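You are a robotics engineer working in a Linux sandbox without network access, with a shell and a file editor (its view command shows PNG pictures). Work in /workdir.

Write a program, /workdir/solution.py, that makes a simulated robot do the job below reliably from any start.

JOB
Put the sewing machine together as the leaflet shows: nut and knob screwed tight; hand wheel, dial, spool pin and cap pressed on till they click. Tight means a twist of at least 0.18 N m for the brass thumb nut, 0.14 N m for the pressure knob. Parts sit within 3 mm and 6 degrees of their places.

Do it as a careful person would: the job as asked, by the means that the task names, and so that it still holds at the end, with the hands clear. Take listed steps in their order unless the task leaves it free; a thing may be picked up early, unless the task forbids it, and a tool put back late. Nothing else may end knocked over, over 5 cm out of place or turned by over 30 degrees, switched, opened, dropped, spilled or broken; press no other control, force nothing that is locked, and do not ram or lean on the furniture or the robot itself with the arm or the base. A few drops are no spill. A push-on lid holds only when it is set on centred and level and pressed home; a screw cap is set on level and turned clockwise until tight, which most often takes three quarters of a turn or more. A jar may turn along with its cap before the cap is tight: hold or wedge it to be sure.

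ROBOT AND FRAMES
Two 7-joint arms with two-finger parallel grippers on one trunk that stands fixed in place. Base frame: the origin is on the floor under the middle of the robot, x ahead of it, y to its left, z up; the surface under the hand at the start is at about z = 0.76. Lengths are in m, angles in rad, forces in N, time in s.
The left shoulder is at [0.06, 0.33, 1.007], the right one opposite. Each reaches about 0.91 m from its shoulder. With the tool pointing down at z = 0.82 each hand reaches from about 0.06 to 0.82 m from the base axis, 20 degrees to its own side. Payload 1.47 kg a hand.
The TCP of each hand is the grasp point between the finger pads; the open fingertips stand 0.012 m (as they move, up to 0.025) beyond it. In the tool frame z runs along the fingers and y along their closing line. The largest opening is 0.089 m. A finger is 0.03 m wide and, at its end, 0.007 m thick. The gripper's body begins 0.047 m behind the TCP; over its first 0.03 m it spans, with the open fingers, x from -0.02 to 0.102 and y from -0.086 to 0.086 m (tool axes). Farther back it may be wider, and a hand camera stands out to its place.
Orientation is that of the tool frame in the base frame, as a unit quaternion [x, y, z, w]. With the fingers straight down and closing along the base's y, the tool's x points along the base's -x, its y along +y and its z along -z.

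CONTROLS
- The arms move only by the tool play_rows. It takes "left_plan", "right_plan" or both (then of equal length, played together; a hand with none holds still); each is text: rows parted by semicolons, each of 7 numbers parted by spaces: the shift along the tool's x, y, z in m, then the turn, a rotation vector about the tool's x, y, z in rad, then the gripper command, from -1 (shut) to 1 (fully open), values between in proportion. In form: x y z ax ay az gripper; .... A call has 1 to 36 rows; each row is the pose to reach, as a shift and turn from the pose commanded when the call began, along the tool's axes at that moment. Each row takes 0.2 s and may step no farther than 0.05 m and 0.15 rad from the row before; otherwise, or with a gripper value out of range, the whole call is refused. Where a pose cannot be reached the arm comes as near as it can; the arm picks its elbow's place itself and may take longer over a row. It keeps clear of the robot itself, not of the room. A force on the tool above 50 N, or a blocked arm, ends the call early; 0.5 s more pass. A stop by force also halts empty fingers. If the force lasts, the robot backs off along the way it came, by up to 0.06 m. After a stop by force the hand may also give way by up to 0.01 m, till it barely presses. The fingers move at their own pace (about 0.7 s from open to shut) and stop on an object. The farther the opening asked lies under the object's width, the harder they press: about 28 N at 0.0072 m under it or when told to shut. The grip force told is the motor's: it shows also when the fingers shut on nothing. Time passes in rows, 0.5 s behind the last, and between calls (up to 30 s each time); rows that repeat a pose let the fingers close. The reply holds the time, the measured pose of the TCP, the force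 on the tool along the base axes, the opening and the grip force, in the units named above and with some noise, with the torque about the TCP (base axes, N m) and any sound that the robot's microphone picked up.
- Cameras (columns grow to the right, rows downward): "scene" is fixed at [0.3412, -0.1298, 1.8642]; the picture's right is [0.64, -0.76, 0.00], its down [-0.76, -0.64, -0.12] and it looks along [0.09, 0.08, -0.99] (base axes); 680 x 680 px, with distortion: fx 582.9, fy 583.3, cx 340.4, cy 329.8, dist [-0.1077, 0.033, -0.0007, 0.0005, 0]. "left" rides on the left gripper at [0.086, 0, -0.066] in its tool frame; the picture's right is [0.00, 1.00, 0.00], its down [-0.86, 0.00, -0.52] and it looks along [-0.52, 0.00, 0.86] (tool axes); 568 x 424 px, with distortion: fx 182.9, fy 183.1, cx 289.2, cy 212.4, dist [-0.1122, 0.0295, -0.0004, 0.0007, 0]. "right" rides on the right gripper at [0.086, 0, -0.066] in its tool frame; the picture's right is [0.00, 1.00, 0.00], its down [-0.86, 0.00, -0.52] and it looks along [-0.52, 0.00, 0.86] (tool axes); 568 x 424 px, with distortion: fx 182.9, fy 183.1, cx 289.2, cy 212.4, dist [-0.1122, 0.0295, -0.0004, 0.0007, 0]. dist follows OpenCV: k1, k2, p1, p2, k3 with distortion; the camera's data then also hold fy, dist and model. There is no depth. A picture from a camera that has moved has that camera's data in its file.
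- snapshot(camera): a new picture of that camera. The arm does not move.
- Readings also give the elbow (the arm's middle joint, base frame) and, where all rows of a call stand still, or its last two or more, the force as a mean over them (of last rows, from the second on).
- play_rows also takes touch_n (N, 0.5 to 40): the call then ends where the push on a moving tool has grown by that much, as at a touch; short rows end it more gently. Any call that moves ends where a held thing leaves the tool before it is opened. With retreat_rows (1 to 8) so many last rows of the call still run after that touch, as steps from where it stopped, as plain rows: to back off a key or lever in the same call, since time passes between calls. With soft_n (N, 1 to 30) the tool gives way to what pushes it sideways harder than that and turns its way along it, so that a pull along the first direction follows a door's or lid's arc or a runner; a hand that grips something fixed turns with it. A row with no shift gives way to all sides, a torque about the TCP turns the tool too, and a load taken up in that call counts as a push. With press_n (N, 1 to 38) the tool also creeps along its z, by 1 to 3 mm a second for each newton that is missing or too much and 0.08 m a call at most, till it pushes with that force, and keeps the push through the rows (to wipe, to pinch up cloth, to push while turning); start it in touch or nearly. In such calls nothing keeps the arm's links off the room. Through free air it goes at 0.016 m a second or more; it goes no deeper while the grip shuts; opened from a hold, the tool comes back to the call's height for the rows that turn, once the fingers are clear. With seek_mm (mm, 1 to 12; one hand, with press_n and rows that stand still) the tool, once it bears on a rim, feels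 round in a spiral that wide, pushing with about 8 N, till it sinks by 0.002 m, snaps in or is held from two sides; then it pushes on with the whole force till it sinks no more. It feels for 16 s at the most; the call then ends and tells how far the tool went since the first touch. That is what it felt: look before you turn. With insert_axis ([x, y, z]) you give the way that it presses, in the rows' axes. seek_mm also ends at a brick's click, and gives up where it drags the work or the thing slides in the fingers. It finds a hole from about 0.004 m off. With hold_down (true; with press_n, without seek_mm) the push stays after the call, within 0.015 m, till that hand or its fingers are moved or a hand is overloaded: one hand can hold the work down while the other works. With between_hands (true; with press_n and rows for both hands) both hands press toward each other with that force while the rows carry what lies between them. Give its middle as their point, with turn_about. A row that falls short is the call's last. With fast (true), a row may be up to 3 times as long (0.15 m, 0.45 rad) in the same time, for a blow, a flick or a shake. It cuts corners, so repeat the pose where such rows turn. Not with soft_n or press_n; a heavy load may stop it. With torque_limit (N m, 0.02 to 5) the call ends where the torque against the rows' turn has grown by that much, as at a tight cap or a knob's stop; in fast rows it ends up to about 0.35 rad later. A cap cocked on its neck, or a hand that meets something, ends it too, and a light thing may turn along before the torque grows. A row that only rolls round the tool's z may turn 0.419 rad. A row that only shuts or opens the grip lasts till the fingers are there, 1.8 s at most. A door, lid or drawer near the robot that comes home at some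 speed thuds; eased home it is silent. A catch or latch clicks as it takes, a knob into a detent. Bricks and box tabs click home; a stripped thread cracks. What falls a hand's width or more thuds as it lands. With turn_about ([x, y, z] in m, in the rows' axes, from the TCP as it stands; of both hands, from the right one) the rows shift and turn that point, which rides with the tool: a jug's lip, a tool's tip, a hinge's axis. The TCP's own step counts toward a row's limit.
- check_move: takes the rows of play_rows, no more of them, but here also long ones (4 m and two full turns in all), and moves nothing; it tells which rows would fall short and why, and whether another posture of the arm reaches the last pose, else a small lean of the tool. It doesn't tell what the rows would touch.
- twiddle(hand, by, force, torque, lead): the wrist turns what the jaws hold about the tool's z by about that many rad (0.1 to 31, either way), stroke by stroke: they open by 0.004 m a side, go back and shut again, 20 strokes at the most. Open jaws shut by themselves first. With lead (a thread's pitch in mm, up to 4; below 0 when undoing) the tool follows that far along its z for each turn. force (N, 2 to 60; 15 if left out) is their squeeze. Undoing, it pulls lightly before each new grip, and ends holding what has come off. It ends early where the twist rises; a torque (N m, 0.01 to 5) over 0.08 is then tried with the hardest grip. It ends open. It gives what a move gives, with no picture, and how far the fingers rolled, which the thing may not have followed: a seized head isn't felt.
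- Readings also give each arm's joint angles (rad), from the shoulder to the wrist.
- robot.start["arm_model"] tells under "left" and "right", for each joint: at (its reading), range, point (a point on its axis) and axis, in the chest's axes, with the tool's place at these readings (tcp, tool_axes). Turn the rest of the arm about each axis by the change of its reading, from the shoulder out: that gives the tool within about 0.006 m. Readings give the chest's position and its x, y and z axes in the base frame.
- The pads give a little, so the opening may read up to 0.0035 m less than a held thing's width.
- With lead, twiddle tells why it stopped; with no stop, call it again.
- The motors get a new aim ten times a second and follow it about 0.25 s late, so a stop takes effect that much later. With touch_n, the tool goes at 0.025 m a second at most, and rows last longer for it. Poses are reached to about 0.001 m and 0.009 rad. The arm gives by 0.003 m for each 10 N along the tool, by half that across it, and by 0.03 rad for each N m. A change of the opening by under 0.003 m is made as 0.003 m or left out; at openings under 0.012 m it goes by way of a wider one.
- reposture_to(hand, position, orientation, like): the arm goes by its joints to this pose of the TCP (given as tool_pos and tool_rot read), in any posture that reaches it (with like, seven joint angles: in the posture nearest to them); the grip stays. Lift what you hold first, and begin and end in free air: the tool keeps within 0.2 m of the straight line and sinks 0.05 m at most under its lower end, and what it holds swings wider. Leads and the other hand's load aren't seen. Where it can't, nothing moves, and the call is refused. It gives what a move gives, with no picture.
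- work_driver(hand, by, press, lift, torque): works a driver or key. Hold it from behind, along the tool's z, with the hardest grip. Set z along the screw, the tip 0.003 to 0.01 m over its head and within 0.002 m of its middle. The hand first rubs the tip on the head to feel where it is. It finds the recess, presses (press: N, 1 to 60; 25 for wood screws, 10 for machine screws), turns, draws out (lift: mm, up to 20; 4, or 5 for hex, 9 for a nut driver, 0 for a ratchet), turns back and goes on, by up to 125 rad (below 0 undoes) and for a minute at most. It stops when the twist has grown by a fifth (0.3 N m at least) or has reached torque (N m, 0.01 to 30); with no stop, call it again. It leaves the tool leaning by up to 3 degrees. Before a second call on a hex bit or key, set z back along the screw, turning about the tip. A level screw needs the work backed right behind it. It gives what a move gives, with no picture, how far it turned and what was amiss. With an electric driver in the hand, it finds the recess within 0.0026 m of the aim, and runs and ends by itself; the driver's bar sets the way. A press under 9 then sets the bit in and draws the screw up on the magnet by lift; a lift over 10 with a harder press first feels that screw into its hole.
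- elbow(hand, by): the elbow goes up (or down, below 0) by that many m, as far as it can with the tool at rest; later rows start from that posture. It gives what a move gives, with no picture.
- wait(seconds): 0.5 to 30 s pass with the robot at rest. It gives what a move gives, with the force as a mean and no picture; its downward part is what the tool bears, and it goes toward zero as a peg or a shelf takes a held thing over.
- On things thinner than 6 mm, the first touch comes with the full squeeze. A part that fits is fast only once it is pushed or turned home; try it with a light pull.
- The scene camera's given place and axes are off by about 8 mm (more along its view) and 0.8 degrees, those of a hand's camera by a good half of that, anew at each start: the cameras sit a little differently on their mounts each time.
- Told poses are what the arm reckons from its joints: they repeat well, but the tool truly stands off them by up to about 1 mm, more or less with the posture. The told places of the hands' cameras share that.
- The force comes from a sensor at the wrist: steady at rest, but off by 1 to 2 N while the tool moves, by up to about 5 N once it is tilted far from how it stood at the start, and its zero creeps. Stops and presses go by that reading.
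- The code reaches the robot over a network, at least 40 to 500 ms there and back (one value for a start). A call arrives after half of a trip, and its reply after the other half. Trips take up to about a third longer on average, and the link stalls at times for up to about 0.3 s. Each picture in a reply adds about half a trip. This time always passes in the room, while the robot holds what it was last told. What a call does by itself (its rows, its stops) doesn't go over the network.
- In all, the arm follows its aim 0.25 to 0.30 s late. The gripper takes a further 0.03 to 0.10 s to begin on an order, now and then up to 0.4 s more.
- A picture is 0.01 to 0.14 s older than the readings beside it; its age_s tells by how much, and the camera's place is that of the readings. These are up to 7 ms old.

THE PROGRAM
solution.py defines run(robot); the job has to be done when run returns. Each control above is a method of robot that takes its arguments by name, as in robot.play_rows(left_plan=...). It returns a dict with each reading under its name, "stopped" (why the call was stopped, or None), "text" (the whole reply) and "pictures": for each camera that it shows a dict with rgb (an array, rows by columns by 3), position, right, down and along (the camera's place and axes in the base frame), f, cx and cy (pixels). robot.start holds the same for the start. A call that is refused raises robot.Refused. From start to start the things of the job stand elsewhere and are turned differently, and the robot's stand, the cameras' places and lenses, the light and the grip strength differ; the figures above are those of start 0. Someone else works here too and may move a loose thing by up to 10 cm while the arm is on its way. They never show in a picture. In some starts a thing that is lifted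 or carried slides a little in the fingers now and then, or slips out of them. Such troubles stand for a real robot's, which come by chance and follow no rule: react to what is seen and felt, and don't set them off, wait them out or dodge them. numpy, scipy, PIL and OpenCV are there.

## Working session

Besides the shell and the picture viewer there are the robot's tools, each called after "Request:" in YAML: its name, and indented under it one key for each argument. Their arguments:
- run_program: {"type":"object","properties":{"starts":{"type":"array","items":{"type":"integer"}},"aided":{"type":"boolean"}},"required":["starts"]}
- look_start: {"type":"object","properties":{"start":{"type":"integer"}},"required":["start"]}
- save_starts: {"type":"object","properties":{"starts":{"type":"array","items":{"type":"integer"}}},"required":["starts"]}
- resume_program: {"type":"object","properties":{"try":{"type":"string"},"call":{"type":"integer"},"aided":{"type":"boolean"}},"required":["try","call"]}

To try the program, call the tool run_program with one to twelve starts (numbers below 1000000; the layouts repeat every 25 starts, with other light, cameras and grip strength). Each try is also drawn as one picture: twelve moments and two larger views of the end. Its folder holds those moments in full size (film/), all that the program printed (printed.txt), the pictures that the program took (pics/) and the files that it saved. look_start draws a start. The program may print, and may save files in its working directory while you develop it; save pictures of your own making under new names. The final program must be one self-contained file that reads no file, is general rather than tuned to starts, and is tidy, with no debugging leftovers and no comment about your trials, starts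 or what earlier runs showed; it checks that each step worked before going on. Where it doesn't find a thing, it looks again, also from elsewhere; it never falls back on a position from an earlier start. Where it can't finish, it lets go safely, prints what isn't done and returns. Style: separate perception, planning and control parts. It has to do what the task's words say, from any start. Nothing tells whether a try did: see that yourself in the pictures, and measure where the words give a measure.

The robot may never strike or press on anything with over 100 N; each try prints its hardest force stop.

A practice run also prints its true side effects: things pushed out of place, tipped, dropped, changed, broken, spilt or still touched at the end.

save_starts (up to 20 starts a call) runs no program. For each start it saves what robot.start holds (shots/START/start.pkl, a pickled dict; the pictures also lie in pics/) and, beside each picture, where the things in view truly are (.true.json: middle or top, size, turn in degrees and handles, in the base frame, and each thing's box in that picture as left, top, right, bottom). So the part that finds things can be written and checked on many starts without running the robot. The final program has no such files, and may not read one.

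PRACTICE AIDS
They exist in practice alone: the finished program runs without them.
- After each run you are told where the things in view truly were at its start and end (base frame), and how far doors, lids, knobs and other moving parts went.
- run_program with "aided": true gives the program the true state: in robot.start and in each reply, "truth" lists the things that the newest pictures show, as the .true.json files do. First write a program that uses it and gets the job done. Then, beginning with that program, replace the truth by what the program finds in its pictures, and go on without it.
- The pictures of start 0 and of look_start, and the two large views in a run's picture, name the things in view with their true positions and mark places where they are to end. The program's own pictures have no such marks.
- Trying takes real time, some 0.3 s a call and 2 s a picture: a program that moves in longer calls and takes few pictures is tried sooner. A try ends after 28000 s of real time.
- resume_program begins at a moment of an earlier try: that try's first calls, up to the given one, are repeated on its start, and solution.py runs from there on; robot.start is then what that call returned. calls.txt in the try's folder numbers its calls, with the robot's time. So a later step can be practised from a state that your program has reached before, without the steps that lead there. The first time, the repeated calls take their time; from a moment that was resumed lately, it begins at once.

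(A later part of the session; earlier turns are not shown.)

```bash
cd /workdir; cat dev/p5_job.py | head -420
```

```text
# =============================================================================
# 5. The job
# =============================================================================

SURVEY_SPOTS = ((-0.15, 0.08), (-0.15, 0.33), (0.13, 0.36), (0.15, 0.14))
BRACE_SPOTS = grid([-46], [-112, -80, -40, 0, 35], [BED_HEIGHT / MM]) * MM
ATTEMPTS = 12
SEARCH_ORDER = ("machine arm", "top cover", "needle plate", "hand wheel", "tension dial", "felt pad", "cotton reel",
                "brass thumb nut", "bobbin case", "spool cap", "pressure knob", "feed dog", "lower bobbin",
                "winder bobbin", "needle bar", "spool pin")


class Assembler:
    """Carries out the leaflet."""

    def __init__(self, robot):
        self.robot = robot
        self.world = World()
        self.hands = [Hand(robot, side) for side in HANDS]
        self.active = None
        for hand, other in zip(self.hands, self.hands[::-1]):
            hand.neighbour = other.berth

    def headroom(self):
        """The world's solids, and the space in which unseen things may stand."""
        unseen = Shape().box((-300, 340), (-520, 520), (0, 38))
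        unseen.box((340, 800), (-900, 900), (0, 300))
        for side in (-1, 1):
            unseen.box((-250, 800), sorted((560 * side, 900 * side)), (0, 300))
        return self.world.solids() + unseen.solids.at(self.world.kit)

    def partner(self, hand):
        return next(other for other in self.hands if other is not hand)

    def use(self, hand):
        """Gets the other hand out of this one's way."""
        if hand is not self.active:
            self.partner(hand).go(self.partner(hand).rest, self.world.solids())
            self.active = hand

    def look_at(self, hand, target, distances, earlier=(), yaws=None, ignoring=()):
        """A picture of the target from the best place that the hand can get to, in a list that
        is empty if there is no such place."""
        self.use(hand)
        solids = self.headroom()
        eyes = [view.eye for view in earlier]
        for _, tool in zip(range(4), viewpoints(hand, target, solids, distances, eyes, yaws, self.world.solids(*ignoring))):
            try:
                hand.go(tool, solids if room(solids, hand.aim, hand.width) > 0.005 else self.world.solids())
                return [hand.look()]
            except Trouble:
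                debug("look", sys.exc_info()[1])
                continue
        return []

    def nearest_hand(self, point):
        return min(self.hands, key=lambda hand: np.linalg.norm(hand.kinematics.shoulder - point)
                   - 0.05 * (hand is self.active))

    # --- getting to know the place ---

    def find_bed(self):
        scene = View(self.robot.start["pictures"]["scene"], Camera())
        self.world.rack_up(find_kit(self.world, [scene] + [hand.first_view for hand in self.hands]))

    def calibrate(self, hand, leading):
        """Learns how the hand's camera sits from pictures of the bed taken all round, and the
        bed's height from a light touch.  The leading hand's frame becomes the common one."""
        world, camera = self.world, hand.camera
        well = np.array([-0.008, 0.06, BED_HEIGHT])
        views = self.look_at(hand, carry(world.kit, well), (0.24, 0.3))
        if leading:
            world.rack_up(align_bed(world, views))
        outward = carry(world.kit, well) - hand.kinematics.shoulder
        side = np.sign(np.cross(outward, hand.pose[:3, 0])[2])
        for yaw in math.atan2(-outward[1], -outward[0]) + side * np.array([130, 65, 0, -65, -130]) * DEG:
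            views += self.look_at(hand, carry(world.kit, well), (0.15, 0.18, 0.22), views[1:], yaw + np.array([0, -15, 15]) * DEG)
        if len(views) < 4:
            raise Trouble("the bed can't be seen from enough sides")
        others = world.solids("bed")
        bed = fit_mount(world.bed, world.kit, views, well, others)
        debug("cal0", hand.side, bed[:3, 3] / MM, mmdeg(difference(camera.mount, np.eye(4))), Match(world.bed, bed, views, others).edges)
        if Match(world.bed, bed, views, others).edges < PLAUSIBLE:
            camera.mount = np.eye(4)
            raise Trouble("the bed was not made out")
        bed = frame(bed[:3, 3] + Z * self.touch_bed(hand, bed), turn_between(bed[:3, 2], Z) @ bed[:3, :3])
        views += self.survey(hand)
        bed = fit_pose(world.bed, bed, views, slack((5, 5, 0.02), (0.01, 0.01, 2)), others, (3, 2, 1.2, 0.8, 0.7), camera=camera)
        if leading:
            world.rack_up(bed)
        else:
            camera.base = frame(world.kit[:3, 3] - bed[:3, 3])
            hand.aim = camera.base @ hand.aim
        camera.white = measure_white(world, views)
        match = Match(world.bed, world.kit, views, others)  # dev
        debug("cal1", hand.side, mmdeg(difference(bed, np.eye(4))), mmdeg(difference(camera.mount, np.eye(4))), match.edges, match.paint, camera.white)
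        return views

    def touch(self, hand, tool, solids):
        """Sets the shut fingertips down toward the tool pose.  Returns how far above it they came to rest."""
        if hand.width > 0.005:
            hand.spread(0.001, self.world.solids())
        hand.go(shifted(tool, Z * 0.015), solids)
        hand.feel(shifted(tool, -Z * 0.01), 2.0, 2 * MM)
        return hand.ahead(tool, Z)

    def touch_bed(self, hand, bed):
        """How far the bed's top lies above its place in that pose."""
        solids = self.world.solids()
        height = self.touch(hand, plan_touches(hand, [carry(bed, np.array([-0.02, 0.01, BED_HEIGHT]))], solids)[0], solids)
        hand.move(shifted(hand.aim, Z * 0.055), 1.0)
        hand.spread(FULL_OPENING, solids)
        if height < -9 * MM:
            raise Trouble("the bed was not felt")
        return height

    def survey(self, hand, earlier=()):
        """Pictures of all the table on this hand's side, from elsewhere than the earlier ones."""
        side, views = np.sign(hand.kinematics.shoulder[1]), []
        for x, y in SURVEY_SPOTS:
            spot = carry(self.world.kit, np.array([x, y * side, 0.02]))
            near = [view for view in earlier if np.linalg.norm(view.eye - spot) < 0.32]
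            views += self.look_at(hand, spot, (0.22, 0.26, 0.3), near, ignoring=self.world.parts)
        return views

    def take_stock(self, views):
        """Finds every part in the pictures, the easily told ones first."""
        world, search = self.world, Search(self.world, views)
        for part in world.parts.values():
            if part.rack is not None:
                others = world.solids(part.name)
                match = follow_part(part, part.pose, best_views(views, carry(part.pose, part.middle), others, 4), others)
                debug("rack", part.name, match.grade, match.length, mmdeg(difference(match.pose, part.pose)))
                part.pose = tidy_pose(part, match.pose) if match.grade > PLAUSIBLE else None
        for count, fallen, least in ((6, 0, LIKELY), (10, 4, 0.52)):
            for part in (world.parts[name] for name in SEARCH_ORDER):
                if part.pose is None:
                    matches = search.matches(part, count, fallen, 0.54)
                    part.pose = matches[0].pose if matches and matches[0].grade > least else None
                    debug("stock", part.name, fallen, np.array([m.grade for m in matches]), part.pose is not None and truth(part, part.pose))
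        for part in world.parts.values():
            if part.pose is None and part.rack is not None:
                part.pose = world.kit @ part.rack

    # --- finding a part ---

    def close_ups(self, part, pose, views, count):
        """Adds near pictures of the part, from other sides."""
        middle = carry(pose, part.balance)
        distances = max(0.125, 1.9 * part.radius) * np.array([1, 1.2, 1.45, 1.75])
        hand = self.nearest_hand(middle)
        for _ in range(count):
            views = views + self.look_at(hand, middle + Z * 0.008, distances, views, ignoring=[part.name])
        return views

    def examine(self, part, seen):
        """Looks closely at where the part is thought to be.  Tells whether it is there, and adds
        the pictures to those seen."""
        world, guesses = self.world, [part.pose]
        views = self.close_ups(part, part.pose, [], 2)
        if not views:
            raise Trouble("it can't be looked at")
        if np.linalg.norm(world.seat_offset(part)) < 0.03:
            seat = world.goal(part)
            self.refresh(views)
            if np.linalg.norm((world.goal(part) - seat)[:3, 3]) > 2 * MM:
                guesses.append(world.goal(part) @ inverse(seat) @ part.pose)
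        others = world.solids(part.name).near(part.pose[:3, 3], 0.4)

        def best_match():
            return max((levelled(part, follow_part(part, guess, views, others), views, others) for guess in guesses),
                       key=lambda match: match.evidence)

        match = best_match()
        if match.grade < SURE + 0.04 or 0.2 < abs(match.pose[2, 2]) < 0.9999 and part.small:
            views = self.close_ups(part, part.pose, views, 1)
            match = best_match()
        for upright in (True, False):
            if match.grade < LIKELY + 0.04:
                other = identify(world, part, carry(guesses[-1], part.middle), views, upright)
                match = other if other.evidence > match.evidence and world.allows(part, other.pose) else match
        if world.at_seat(part, match.pose):
            least = 0.6 if part.blends else FAINT
        else:
            match = grounded(world, part, right_way_up(part, match, views, others), views, others)
            least = 0.5 if world.at_rack(part, match.pose) else PLAUSIBLE
        debug("examine", part.name, len(views), match.grade, match.edges, match.paint, match.length, truth(part, match.pose))
        part.pose = match.pose if match.grade > least else None
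        seen += views
        return part.pose is not None

    def locate(self, part):
        """Makes sure where the part is.  If it is not where it was last seen, tries its seat or
        rack, and then searches the table."""
        world, last, views = self.world, part.pose, []
        if last is not None and self.examine(part, views):
            return
        first = self.active if last is None else self.nearest_hand(last[:3, 3])
        for hand in [None] + 2 * sorted(self.hands, key=lambda hand: hand is not first):
            views += self.survey(hand, views) if hand else []
            matches = Search(world, views).matches(part, *((12, 5) if hand else (3, 2))) if views else []
            debug("search", hand and hand.side, np.array([m.grade for m in matches]))
            guesses = [match.pose for match in matches[:3] if match.grade > (FAINT if hand else 0.52)]
            if hand is None:
                guesses += [world.goal(part)] * part.offered + ([] if part.rack is None else [world.kit @ part.rack])
            for part.pose in guesses:
                if self.examine(part, views):
                    return
        raise Trouble("it was not found")

    def refresh(self, views):
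        """Follows the machine in new pictures: the bed may slide, and the arm has some play."""
        world = self.world
        for name, stray in (("bed", slack((1, 1, 0.02), (0.01, 0.01, 0.3))), ("machine arm", slack((0.4, 0.4, 0.1), 0.25)),
                            ("top cover", slack((0.2, 0.2, 0.02), (0.01, 0.01, 0.15)))):
            if name == "bed" or world.parts[name].fitted:
                loose = world.part_solids(*[part.name for part in world.riders(name)], name).near(world.pose(name)[:3, 3], 0.5)
                match = follow_assembly(world, name, views, stray, loose)
                debug("refresh", name, match.grade, match.length, mmdeg(difference(match.pose, world.pose(name))), name != "bed" and truth(world.parts[name], match.pose))
                if match.grade > PLAUSIBLE:
                    world.move(name, match.pose)

    def misplacement(self, part):
        """How far the part is from its seat, as a share of what is allowed."""
        goal, poses = self.world.goal(part), same_poses(part, part.pose)
        tilt = min(angle_between(pose[:3, 2], goal[:3, 2]) if part.round else np.linalg.norm(difference(pose, goal)[3:])
                   for pose in poses)
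        shift = np.linalg.norm(carry(part.pose, part.middle) - carry(goal, part.middle))
        debug("misplacement", part.name, (carry(part.pose, part.middle) - carry(goal, part.middle)) / MM, tilt / DEG)
        return max(shift / (3 * MM), tilt / (6 * DEG))

    def pat(self, part):
        """Tells by the height of its top whether a part lies in its seat, and rubs it in if it
        rests on the seat's edge."""
        world, goal = self.world, self.world.goal(part)
        top = carry(goal, Z * part.hull[:, 2].max())
        hand, solids = self.nearest_hand(top), world.solids(part.name)
        self.use(hand)
        tool = plan_touches(hand, [top], solids)[0]
        for offset in [(goal - part.pose)[:3, 3] * [1, 1, 0], 2 * MM * X, -2 * MM * X, None]:
            height = self.touch(hand, tool, solids)
            debug("pat", part.name, height / MM, offset)
            if not MM < height < 7 * MM or offset is None:
                break
            hand.rub(offset)
        hand.move(shifted(hand.aim, Z * 0.03))
        return -2 * MM < height < MM

    def is_fitted(self, part):
        """Finds the part, and tells whether it sits in its place and is fast."""
        world = self.world
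        if part.blends and part.offered and part.pose is not None and world.at_seat(part, part.pose) and self.pat(part):
            part.pose = world.goal(part)
            return True
        self.locate(part)
        allowed = 1.5 if part.clicks else 0.85
        if allowed < self.misplacement(part) < 2 * allowed:
            self.locate(part)
        if self.misplacement(part) > allowed:
            part.fast = not (part.clicks or part.twist)
            return False
        return part.fast

    # --- carrying a part ---

    def grasp(self, part, transfer):
        world, hand = self.world, transfer.hand
        self.use(hand)
        others = world.solids(part.name).near(part.pose[:3, 3], 0.4)
        hand.spread(transfer.take_opening, world.solids())
        tool = transfer.start @ transfer.hold
        hand.go(shifted(tool, way_out(tool) * 0.035), world.solids())
        match = settle(part, transfer.start, [hand.look()], others, slack((2, 2, 0.1), (0.1, 0.1, 0.1 if part.round else 1)))
        debug("hover", match.grade, match.length, mmdeg(difference(match.pose, transfer.start)), truth(part, match.pose))
        if match.grade < 0.42 and match.length > 40:
            raise Mishap("it has moved")
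        tool, part.handled = match.pose @ transfer.hold, True
        hand.move(shifted(tool, way_out(tool) * 0.025))
        if hand.feel(tool, 4.0, 3 * MM) and np.linalg.norm(hand.pose[:3, 3] - tool[:3, 3]) > 2 * MM:
            raise Trouble("the fingers met something on the way")
        hand.play([tool] * 2)
        hand.shut()
        debug("shut", hand.width / MM, transfer.width / MM, hand.force, mmdeg(difference(hand.pose, tool)), hand.reply[hand.side + "_grasp_force"])
        if not -5 * MM < hand.width - transfer.width < 2.5 * MM:
            raise Trouble("the fingers did not close on it")
        pose = shifted(match.pose, -carry(inverse(hand.pose), tool[:3, 3])[1] * hand.pose[:3, 1])
        view = hand.look()
        square = np.allclose(squared(part, pose), pose, atol=0.003) and not well_seen(part)
        match = settle(part, pose, [view], others, slack((0.7, 0.7, 0.1), 0.02 if square else 1.0))
        debug("gripped", match.grade, match.length, mmdeg(difference(match.pose, pose)), truth(part, match.pose))
        pose = revised(part, pose, match, [view], others)
        pictured = pose if well_seen(part) else settle_load(part, hand.pose, pose, view, others).pose
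        hand.grip, hand.pictured_grip = inverse(hand.pose) @ pose, inverse(hand.pose) @ pictured
        hand.load, hand.held_width, part.pose = part, hand.width, None

    def lift(self, hand, stroke):
        goal = shifted(hand.aim, stroke)
        if hand.feel(goal, 25.0, 5 * MM):
            self.let_go(hand, hand.width + 0.006)
            raise Trouble("it is stuck")
        self.check_load(hand)

    def check_load(self, hand):
        """Looks at how the part now sits in the fingers."""
        part, view = hand.load, hand.look()
        others = self.world.solids().near(hand.pose[:3, 3], 0.3)
        match = follow_load(part, hand.pose, hand.pictured_grip, view, others)
        debug("load", hand.width / MM, match.grade, match.length, mmdeg(difference(inverse(hand.pose) @ match.pose, hand.pictured_grip)), truth(part, match.pose))
        pictured = inverse(hand.pose) @ revised(part, hand.pose @ hand.pictured_grip, match, [view], others)
        hand.grip, hand.pictured_grip = pictured @ inverse(hand.pictured_grip) @ hand.grip, pictured
        debug("   now", truth(part, hand.pose @ hand.grip))
        return view

    def let_go(self, hand, opening):
        """Opens the fingers and draws them off what they held."""
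        if hand.load:
            hand.load.pose, hand.load = hand.pose @ hand.grip, None
        hand.open(opening)
        hand.move(shifted(hand.aim, way_out(hand.aim) * 0.03), 0.4)

    def put_down(self, hand, pose, opening, height=0.025):
        """Lowers the held part till it stands in that pose, and lets go."""
        hand.go(shifted(pose, Z * height) @ inverse(hand.grip), self.world.solids())
        self.check_load(hand)
        tool = pose @ inverse(hand.grip)
        hand.move(shifted(tool, Z * (height - 0.017)))
        hand.feel(shifted(tool, -Z * 0.006), 2.5, 1.5 * MM)
        self.let_go(hand, opening)

    # --- fitting a part ---

    def line_up(self, part, transfer):
        """Carries the part to just before its place.  Returns the tool's pose with the part home."""
        world, hand = self.world, transfer.hand
        axis = world.goal(part)[:3, 2]
        hand.go(shifted(transfer.end, axis * (part.depth + 0.012)) @ inverse(hand.grip), world.solids())
        view = self.check_load(hand)
        base = "machine arm" if "machine arm" in world.carriers(part) else "bed"
        match = follow_assembly(world, base, [view], slack((0.7, 0.7, 0.1), 0.01), part.shape.solids.at(hand.pose @ hand.grip))
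        debug("machine", base, match.grade, match.length, mmdeg(difference(match.pose, world.pose(base))))
        seen = match.pose @ inverse(world.pose(base)) if match.grade > FAINT else np.eye(4)
        home = seen @ transfer.end @ inverse(hand.grip)
        if match.grade > PLAUSIBLE and np.linalg.norm((seen @ transfer.end - transfer.end)[:3, 3]) > 2.5 * MM:
            world.move("bed", seen @ world.pose("bed"))
            transfer.end = seen @ transfer.end
        hand.trim(shifted(home, axis * (part.depth + 0.004)))
        return home

    def slide_home(self, part, hand, home, axis):
        """Feels the part onto its seat, or as far as its thread or catch.  Where it meets an
        edge, a part that goes over a post or would swing in the fingers is tapped down all round;
        else, or if that fails, the hand feels for the way in a spiral.  Tells whether the part
        got there."""
        short = part.thread + 1.5 * MM if part.twist else (4.5 * MM if part.clicks else 1.5 * MM)
        if part.pivots and not hand.enter(home, axis, part.depth, 1.5):
            if not hand.peck(home, axis, hand.ahead(home, axis), PECKS * (2.2 if part.round else 1), 1.5):
                return False
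        left = hand.advance(home, axis, short)
        if part.on_post and left > max(short, part.depth - 3 * MM) and hand.peck(home, axis, left, PECKS, 4.0):
            left = hand.advance(home, axis, short)
        for width in (4 * MM, 6 * MM):
            if left > short and not (part.on_post and part.clicks) and not (part.pivots and left > part.depth - 0.035):
                hand.seek(axis, width)
                debug("seek", mmdeg(difference(hand.pose, home)), hand.force, hand.reply["stopped"])
                left = hand.advance(home, axis, short)
        beside = np.linalg.norm(np.cross((hand.pose - home)[:3, 3], axis))
        near_enough = part.depth - 3 * MM if part.clicks else min(short + 2.5 * MM, part.depth / 2)
        return hand.ahead(home, axis) < max(short, near_enough) and beside < (8 * MM if part.pivots else 5.5 * MM)

    @contextlib.contextmanager
    def machine_held(self, hand):
        """Has the other hand hold the bed down for the while, if it can get there."""
        helper, solids = self.partner(hand), self.world.solids()
        helper.neighbour = hand.body()
        try:
            for tool in plan_touches(helper, carry(self.world.pose("bed"), BRACE_SPOTS), solids, (0, 15 * DEG, 30 * DEG))[:9:4]:
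                with contextlib.suppress(Trouble):
                    if abs(self.touch(helper, tool, solids)) < 6 * MM:
                        helper.hold_down(16)
                        debug("brace", helper.side, carry(inverse(self.world.kit), tool[:3, 3]) / MM, tool[:3, 2], helper.force, helper.reply["stopped"])
                        break
                debug("no brace", helper.reply["stopped"], mmdeg(difference(helper.pose, tool)))
            hand.update(helper.reply)
            yield
        finally:
            if helper.pose[2, 3] < TRAVEL_HEIGHT:
                helper.play(line_between(helper.aim, shifted(helper.aim, Z * 0.02), 0.005))
            helper.go(helper.rest, solids)
            helper.neighbour = hand.berth

    def press_home(self, hand, home, axis):
        """Presses the held part on till it clicks; a push from the side would tip or shift the machine."""
        with self.machine_held(hand) if axis[2] < 0.5 else contextlib.nullcontext():
            return hand.clicked() or hand.press(axis, 30, max(hand.ahead(home, axis), 0) + 9 * MM)

    def screw_tight(self, part, hand, home):
        """Turns the part down its thread till the twist rises, and stays up on a second try."""
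        hand.load, part.pose = None, hand.pose @ hand.grip
        start, axis, turned = hand.pose, home[:3, 2], 0.0
        way = np.clip((home - start)[:3, 3] @ axis + MM, 0, part.thread)
        for _ in range(9):
            rolled, tight = hand.twiddle(9, 1.5 * part.twist, part.pitch)
            turned += rolled
            debug("twiddle", turned, mmdeg(difference(hand.pose, start)), hand.reply["stopped"], hand.sounds)
            if tight and rolled < 1:
                part.pose = self.world.goal(part)
                return True
            sunk = min(turned / (2 * math.pi) * part.pitch, way)
            axes = turn_between(hand.pose[:3, 2], start[:3, 2]) @ hand.pose[:3, :3]
            hand.move(frame(start[:3, 3] + sunk * start[:3, 2], axes), 0.3)
            hand.raise_elbow()
        return False

    def seat(self, part, transfer, in_place):
        """Brings the held part home, makes it fast and lets go.  A part that won't go in or
        won't click is drawn back and lined up anew."""
        hand, goal, part.offered = transfer.hand, self.world.goal(part), True
        axis = goal[:3, 2]
```

```bash
cd /workdir; sed -n 420,545p dev/p5_job.py; cat dev/q_dev.py dev/z_run.py
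```

```text
        axis = goal[:3, 2]
        for _ in range(3):
            if in_place:
                home = shifted(hand.pose, -axis * carry(inverse(goal), (hand.pose @ hand.grip)[:3, 3])[2])
            else:
                home = self.line_up(part, transfer)
            hand.sounds, in_place = "", False
            if self.slide_home(part, hand, home, axis):
                debug("seated", (lambda m: (m.grade, m.length, mmdeg(difference(m.pose, transfer.end)), truth(part, m.pose)))(settle(part, hand.pose @ hand.grip, [hand.look()], self.world.solids(), slack(1, 4))))
                if not part.clicks or self.press_home(hand, home, axis):
                    break
            if hand.feel(shifted(hand.aim, axis * (part.depth + 0.012 - hand.ahead(home, axis))), 15.0):
                break
        else:
            raise Trouble("it would not go in")
        if part.twist:
            part.fast = self.screw_tight(part, hand, home)
        elif transfer.cramped and not part.clicks:
            hand.play([shifted(hand.aim, axis * 1.5 * MM)] * 2)
        self.let_go(hand, transfer.leave_opening)
        if part.clicks:
            part.fast = hand.clicked()
            part.pose = self.world.goal(part) if part.fast else part.pose

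    def plan(self, part, shunned, in_place):
        """shunned: the hands and tool poses with which the work on this part came to nothing."""
        nearest = self.nearest_hand(part.pose[:3, 3])
        hands = [(hand, 1.0 * (hand is not self.active) + 0.5 * (hand is not nearest)
                  + 2.0 * sum(failed is hand for failed, _ in shunned)) for hand in self.hands]
        tools = [tool for _, tool in shunned]
        transfer, final = plan_move(self.world, part, hands, tools, in_place)
        if transfer is None and angle_between(part.pose[:3, 2], Z) < 25 * DEG:
            part.pose = squared(part, part.pose)
            transfer, final = plan_move(self.world, part, hands, tools, in_place)
        if transfer is None:
            raise Trouble("there is no way to hold it")
        return transfer, final

    def install(self, part):
        """Works on a part till it is seen to be fitted."""
        shunned, in_place, trouble = [], False, None
        for _ in range(ATTEMPTS):
            transfer = None
            try:
                if trouble:
                    self.recover()
                trouble = None
                if self.is_fitted(part):
                    part.fitted = True
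                    part.pose = self.world.goal(part) if part.clicks or part.twist else part.pose
                    return
                beside, before = self.world.seat_offset(part)
                in_place = not (in_place or part.fast) and beside < 3 * MM and before < part.depth + MM
                transfer, final = self.plan(part, shunned, in_place)
                debug("plan", transfer.hand.side, final, in_place, transfer.cost, transfer.hold[:3, 3] / MM, turn_vector(transfer.hold[:3, :3] @ DOWN) / DEG)
                self.grasp(part, transfer)
                if not (in_place and final):
                    self.lift(transfer.hand, transfer.lift)
                if final:
                    self.seat(part, transfer, in_place)
                else:
                    self.put_down(transfer.hand, transfer.end, transfer.leave_opening)
            except Trouble as caught:
                debug("TROUBLE", part.name, caught)
                trouble = caught
                if transfer and not isinstance(trouble, Mishap):
                    shunned.append((transfer.hand, (transfer.end if transfer.hand.load else transfer.start) @ transfer.hold))
        raise Trouble(f"{part.name}: {trouble or 'it does not stay in its place'}")

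    def recover(self):
        """Gets the working hand empty and clear after a mishap."""
        hand = self.active
        if hand.load and not hand.lost_load():
            part = hand.load
            pose = plan_setting_aside(self.world, hand)
            deep = part.slender and self.world.at_rack(part, pose)
            try:
                self.put_down(hand, pose, hand.width + 0.008, 0.025 + deep * part.depth)
                return
            except Trouble:
                if hand.load and not hand.lost_load():
                    hand.feel(shifted(hand.aim, -Z * 0.3), 3.0, 5 * MM)
        if hand.load:
            part, pose = hand.load, hand.pose @ hand.grip
            drop = carry(pose, part.hull)[:, 2].min() - self.world.floor(pose[None, :3, 3])[0]
            hand.load, part.pose = None, shifted(pose, -Z * drop)
        if hand.holding():
            hand.open(hand.width + 0.008)
        if room(self.world.solids(), hand.aim, hand.width) < 0.015:
            hand.play(line_between(hand.aim, shifted(hand.aim, way_out(hand.aim) * 0.03)))

    def prepare(self):
        self.find_bed()
        views = []
        for hand in self.hands[::-1]:
            try:
                views += self.calibrate(hand, not views)
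            except Trouble:
                debug("TROUBLE", sys.exc_info()[1])
                self.recover()
                views += self.calibrate(hand, not views)
        self.take_stock(views)

    def inspect(self):
        """Looks the finished machine over, and takes up any part that seems amiss."""
        world, arm = self.world, self.world.parts["machine arm"]
        views = self.close_ups(arm, arm.pose, [], 3)
        self.refresh(views)
        for part in world.parts.values():
            match = follow_part(part, part.pose, views, world.solids(part.name), 2 * MM)
            debug("inspect", part.name, match.grade, match.length)
            if match.length > 100 and match.grade < FAINT:
                part.fitted = False
                self.install(part)

    def withdraw(self):
        """Leaves both hands empty and clear of the work."""
        for _ in range(3):
            try:
                if self.active:
                    if self.active.load or self.active.holding():
                        self.recover()
                    self.active.go(self.active.rest, self.world.solids())
                return
            except Trouble:
                self.active.play(line_between(self.active.aim, shifted(self.active.aim, Z * 0.05)), touch_n=10)


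# ---- dev harness ----
import pickle, time, sys, types, os, json, traceback
class _G: robot=None; n=0; truth=[]; t=0; views=[]; tag=''
def debug(*a):
    print(f'[{_G.n} t{_G.t:.0f} c{time.process_time():.0f}]',*[np.round(x, 2) if isinstance(x, (float, np.ndarray)) else x for x in a], flush=True)
def mmdeg(d): return np.round(np.r_[d[:3]*1e3,d[3:]/DEG],1)
_NAME={'cotton reel':'pink cotton reel','lower bobbin':'pink bobbin','winder bobbin':'pink bobbin'}
def truth(part,pose):
    c=carry(pose,part.middle); T=[t for t in _G.truth or [] if t['name']==_NAME.get(part.name,part.name)]
    mine=f'at {np.round(c*1e3,1)} tilt {angle_between(pose[:3,2],Z)/DEG:.1f}'
    if not T: return mine
    t=min(T,key=lambda t:np.linalg.norm(t['centre']-c)); return mine+f' ERR {np.round((c-t["centre"])*1e3,1)} true tilt {t["tilt"]}'
class Proxy:
    def __getattr__(s,name):
        if name.startswith('__'): raise AttributeError(name)
        f=getattr(_G.robot,name)
        if name in('start','Refused'): return f
        def call(**k):
            r=f(**k); _G.n+=1; _G.t=r.get('t',_G.t)
            if name=='snapshot':
                tr=r.get('truth'); _G.truth=tr if isinstance(tr,list) else []
            with open('trace.txt','a') as o:
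                o.write(f'#{_G.n} {name} '+str({a:(b if not a.endswith('plan') else f"{b.count(';')+1} rows .. "+b.split(';')[-1]) for a,b in k.items()})+'\n'+('' if name=='snapshot' else r['text'])+'\n')
            return r
        return call
_view=Hand._view
def _v(self,reply,trust):
    v=_view(self,reply,trust); v.n=_G.n; v.truth=_G.truth; v.side=self.side; v.load=self.load and self.load.name; v.grip=self.grip; f=open('views.bin','ab'); pickle.dump({k:(vars(x) if k=='blockers' else x) for k,x in vars(v).items() if k!='camera'},f); f.close(); return v
Hand._view=_v
class _U(pickle.Unpickler):
    def find_class(s,m,n): return globals()[n] if n in globals() and m in(__name__,'solution','__main__','builtins') and n not in('object','list','dict','set') else super().find_class(m,n)
def run(robot):
    np.set_printoptions(precision=2,suppress=True,linewidth=200)
    if __name__ not in sys.modules or not hasattr(sys.modules[__name__],'Assembler'): sys.modules[__name__]=types.SimpleNamespace(**globals())
    _G.robot=robot; cfg=json.load(open('/workdir/dev/cfg.json'))
    def save(tag): pickle.dump((a,_G.n),open(f'state_{_G.n}.pkl','wb')); debug('== checkpoint',tag)
    try:
        if 'arm_model' not in robot.start or robot.start.get('t',0)>1:
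            a,_G.n=_U(open('/workdir/runs/'+cfg['state'],'rb')).load()
            for new in kit_parts():
                old=a.world.parts.pop(new.name); new.pose,new.fitted,new.fast,new.handled,new.offered=old.pose,old.fitted,old.fast,getattr(old,'handled',False),getattr(old,'offered',False); a.world.parts[new.name]=new
            a.world.board,a.world.bed=board_shape(),bed_shape()
            for h,o in zip(a.hands,a.hands[::-1]): h.neighbour=Shape().box((-90, 140), (-115, 115), (-350, 60)).solids.at(o.rest)+Shape().cylinder((*o.kinematics.shoulder[:2] / MM, 0), 130, (600, 1300)).solids
        else:
            a=Assembler(Proxy()); a.prepare(); save('prepared')
        for part in a.world.parts.values():
            if not part.fitted:
                debug('=====',part.name); a.install(part); save(part.name)
            if part.name==cfg.get('until'): break
        else: a.inspect(); debug('ALL DONE')
    except Exception: traceback.print_exc(file=sys.stdout,limit=-3)
    try: a.withdraw()
    finally:
        pickle.dump((a,_G.views),open('views.pkl','wb')); print('\n'*2500)


def run(robot):
    assembler = Assembler(robot)
    parts = assembler.world.parts.values()
    try:
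        assembler.prepare()
        for part in parts:
            assembler.install(part)
        assembler.inspect()
        print("The sewing machine is put together.")
    except Exception as trouble:
        print(f"Could not finish ({trouble}). Not fitted:", ", ".join(part.name for part in parts if not part.fitted))
    assembler.withdraw()
```

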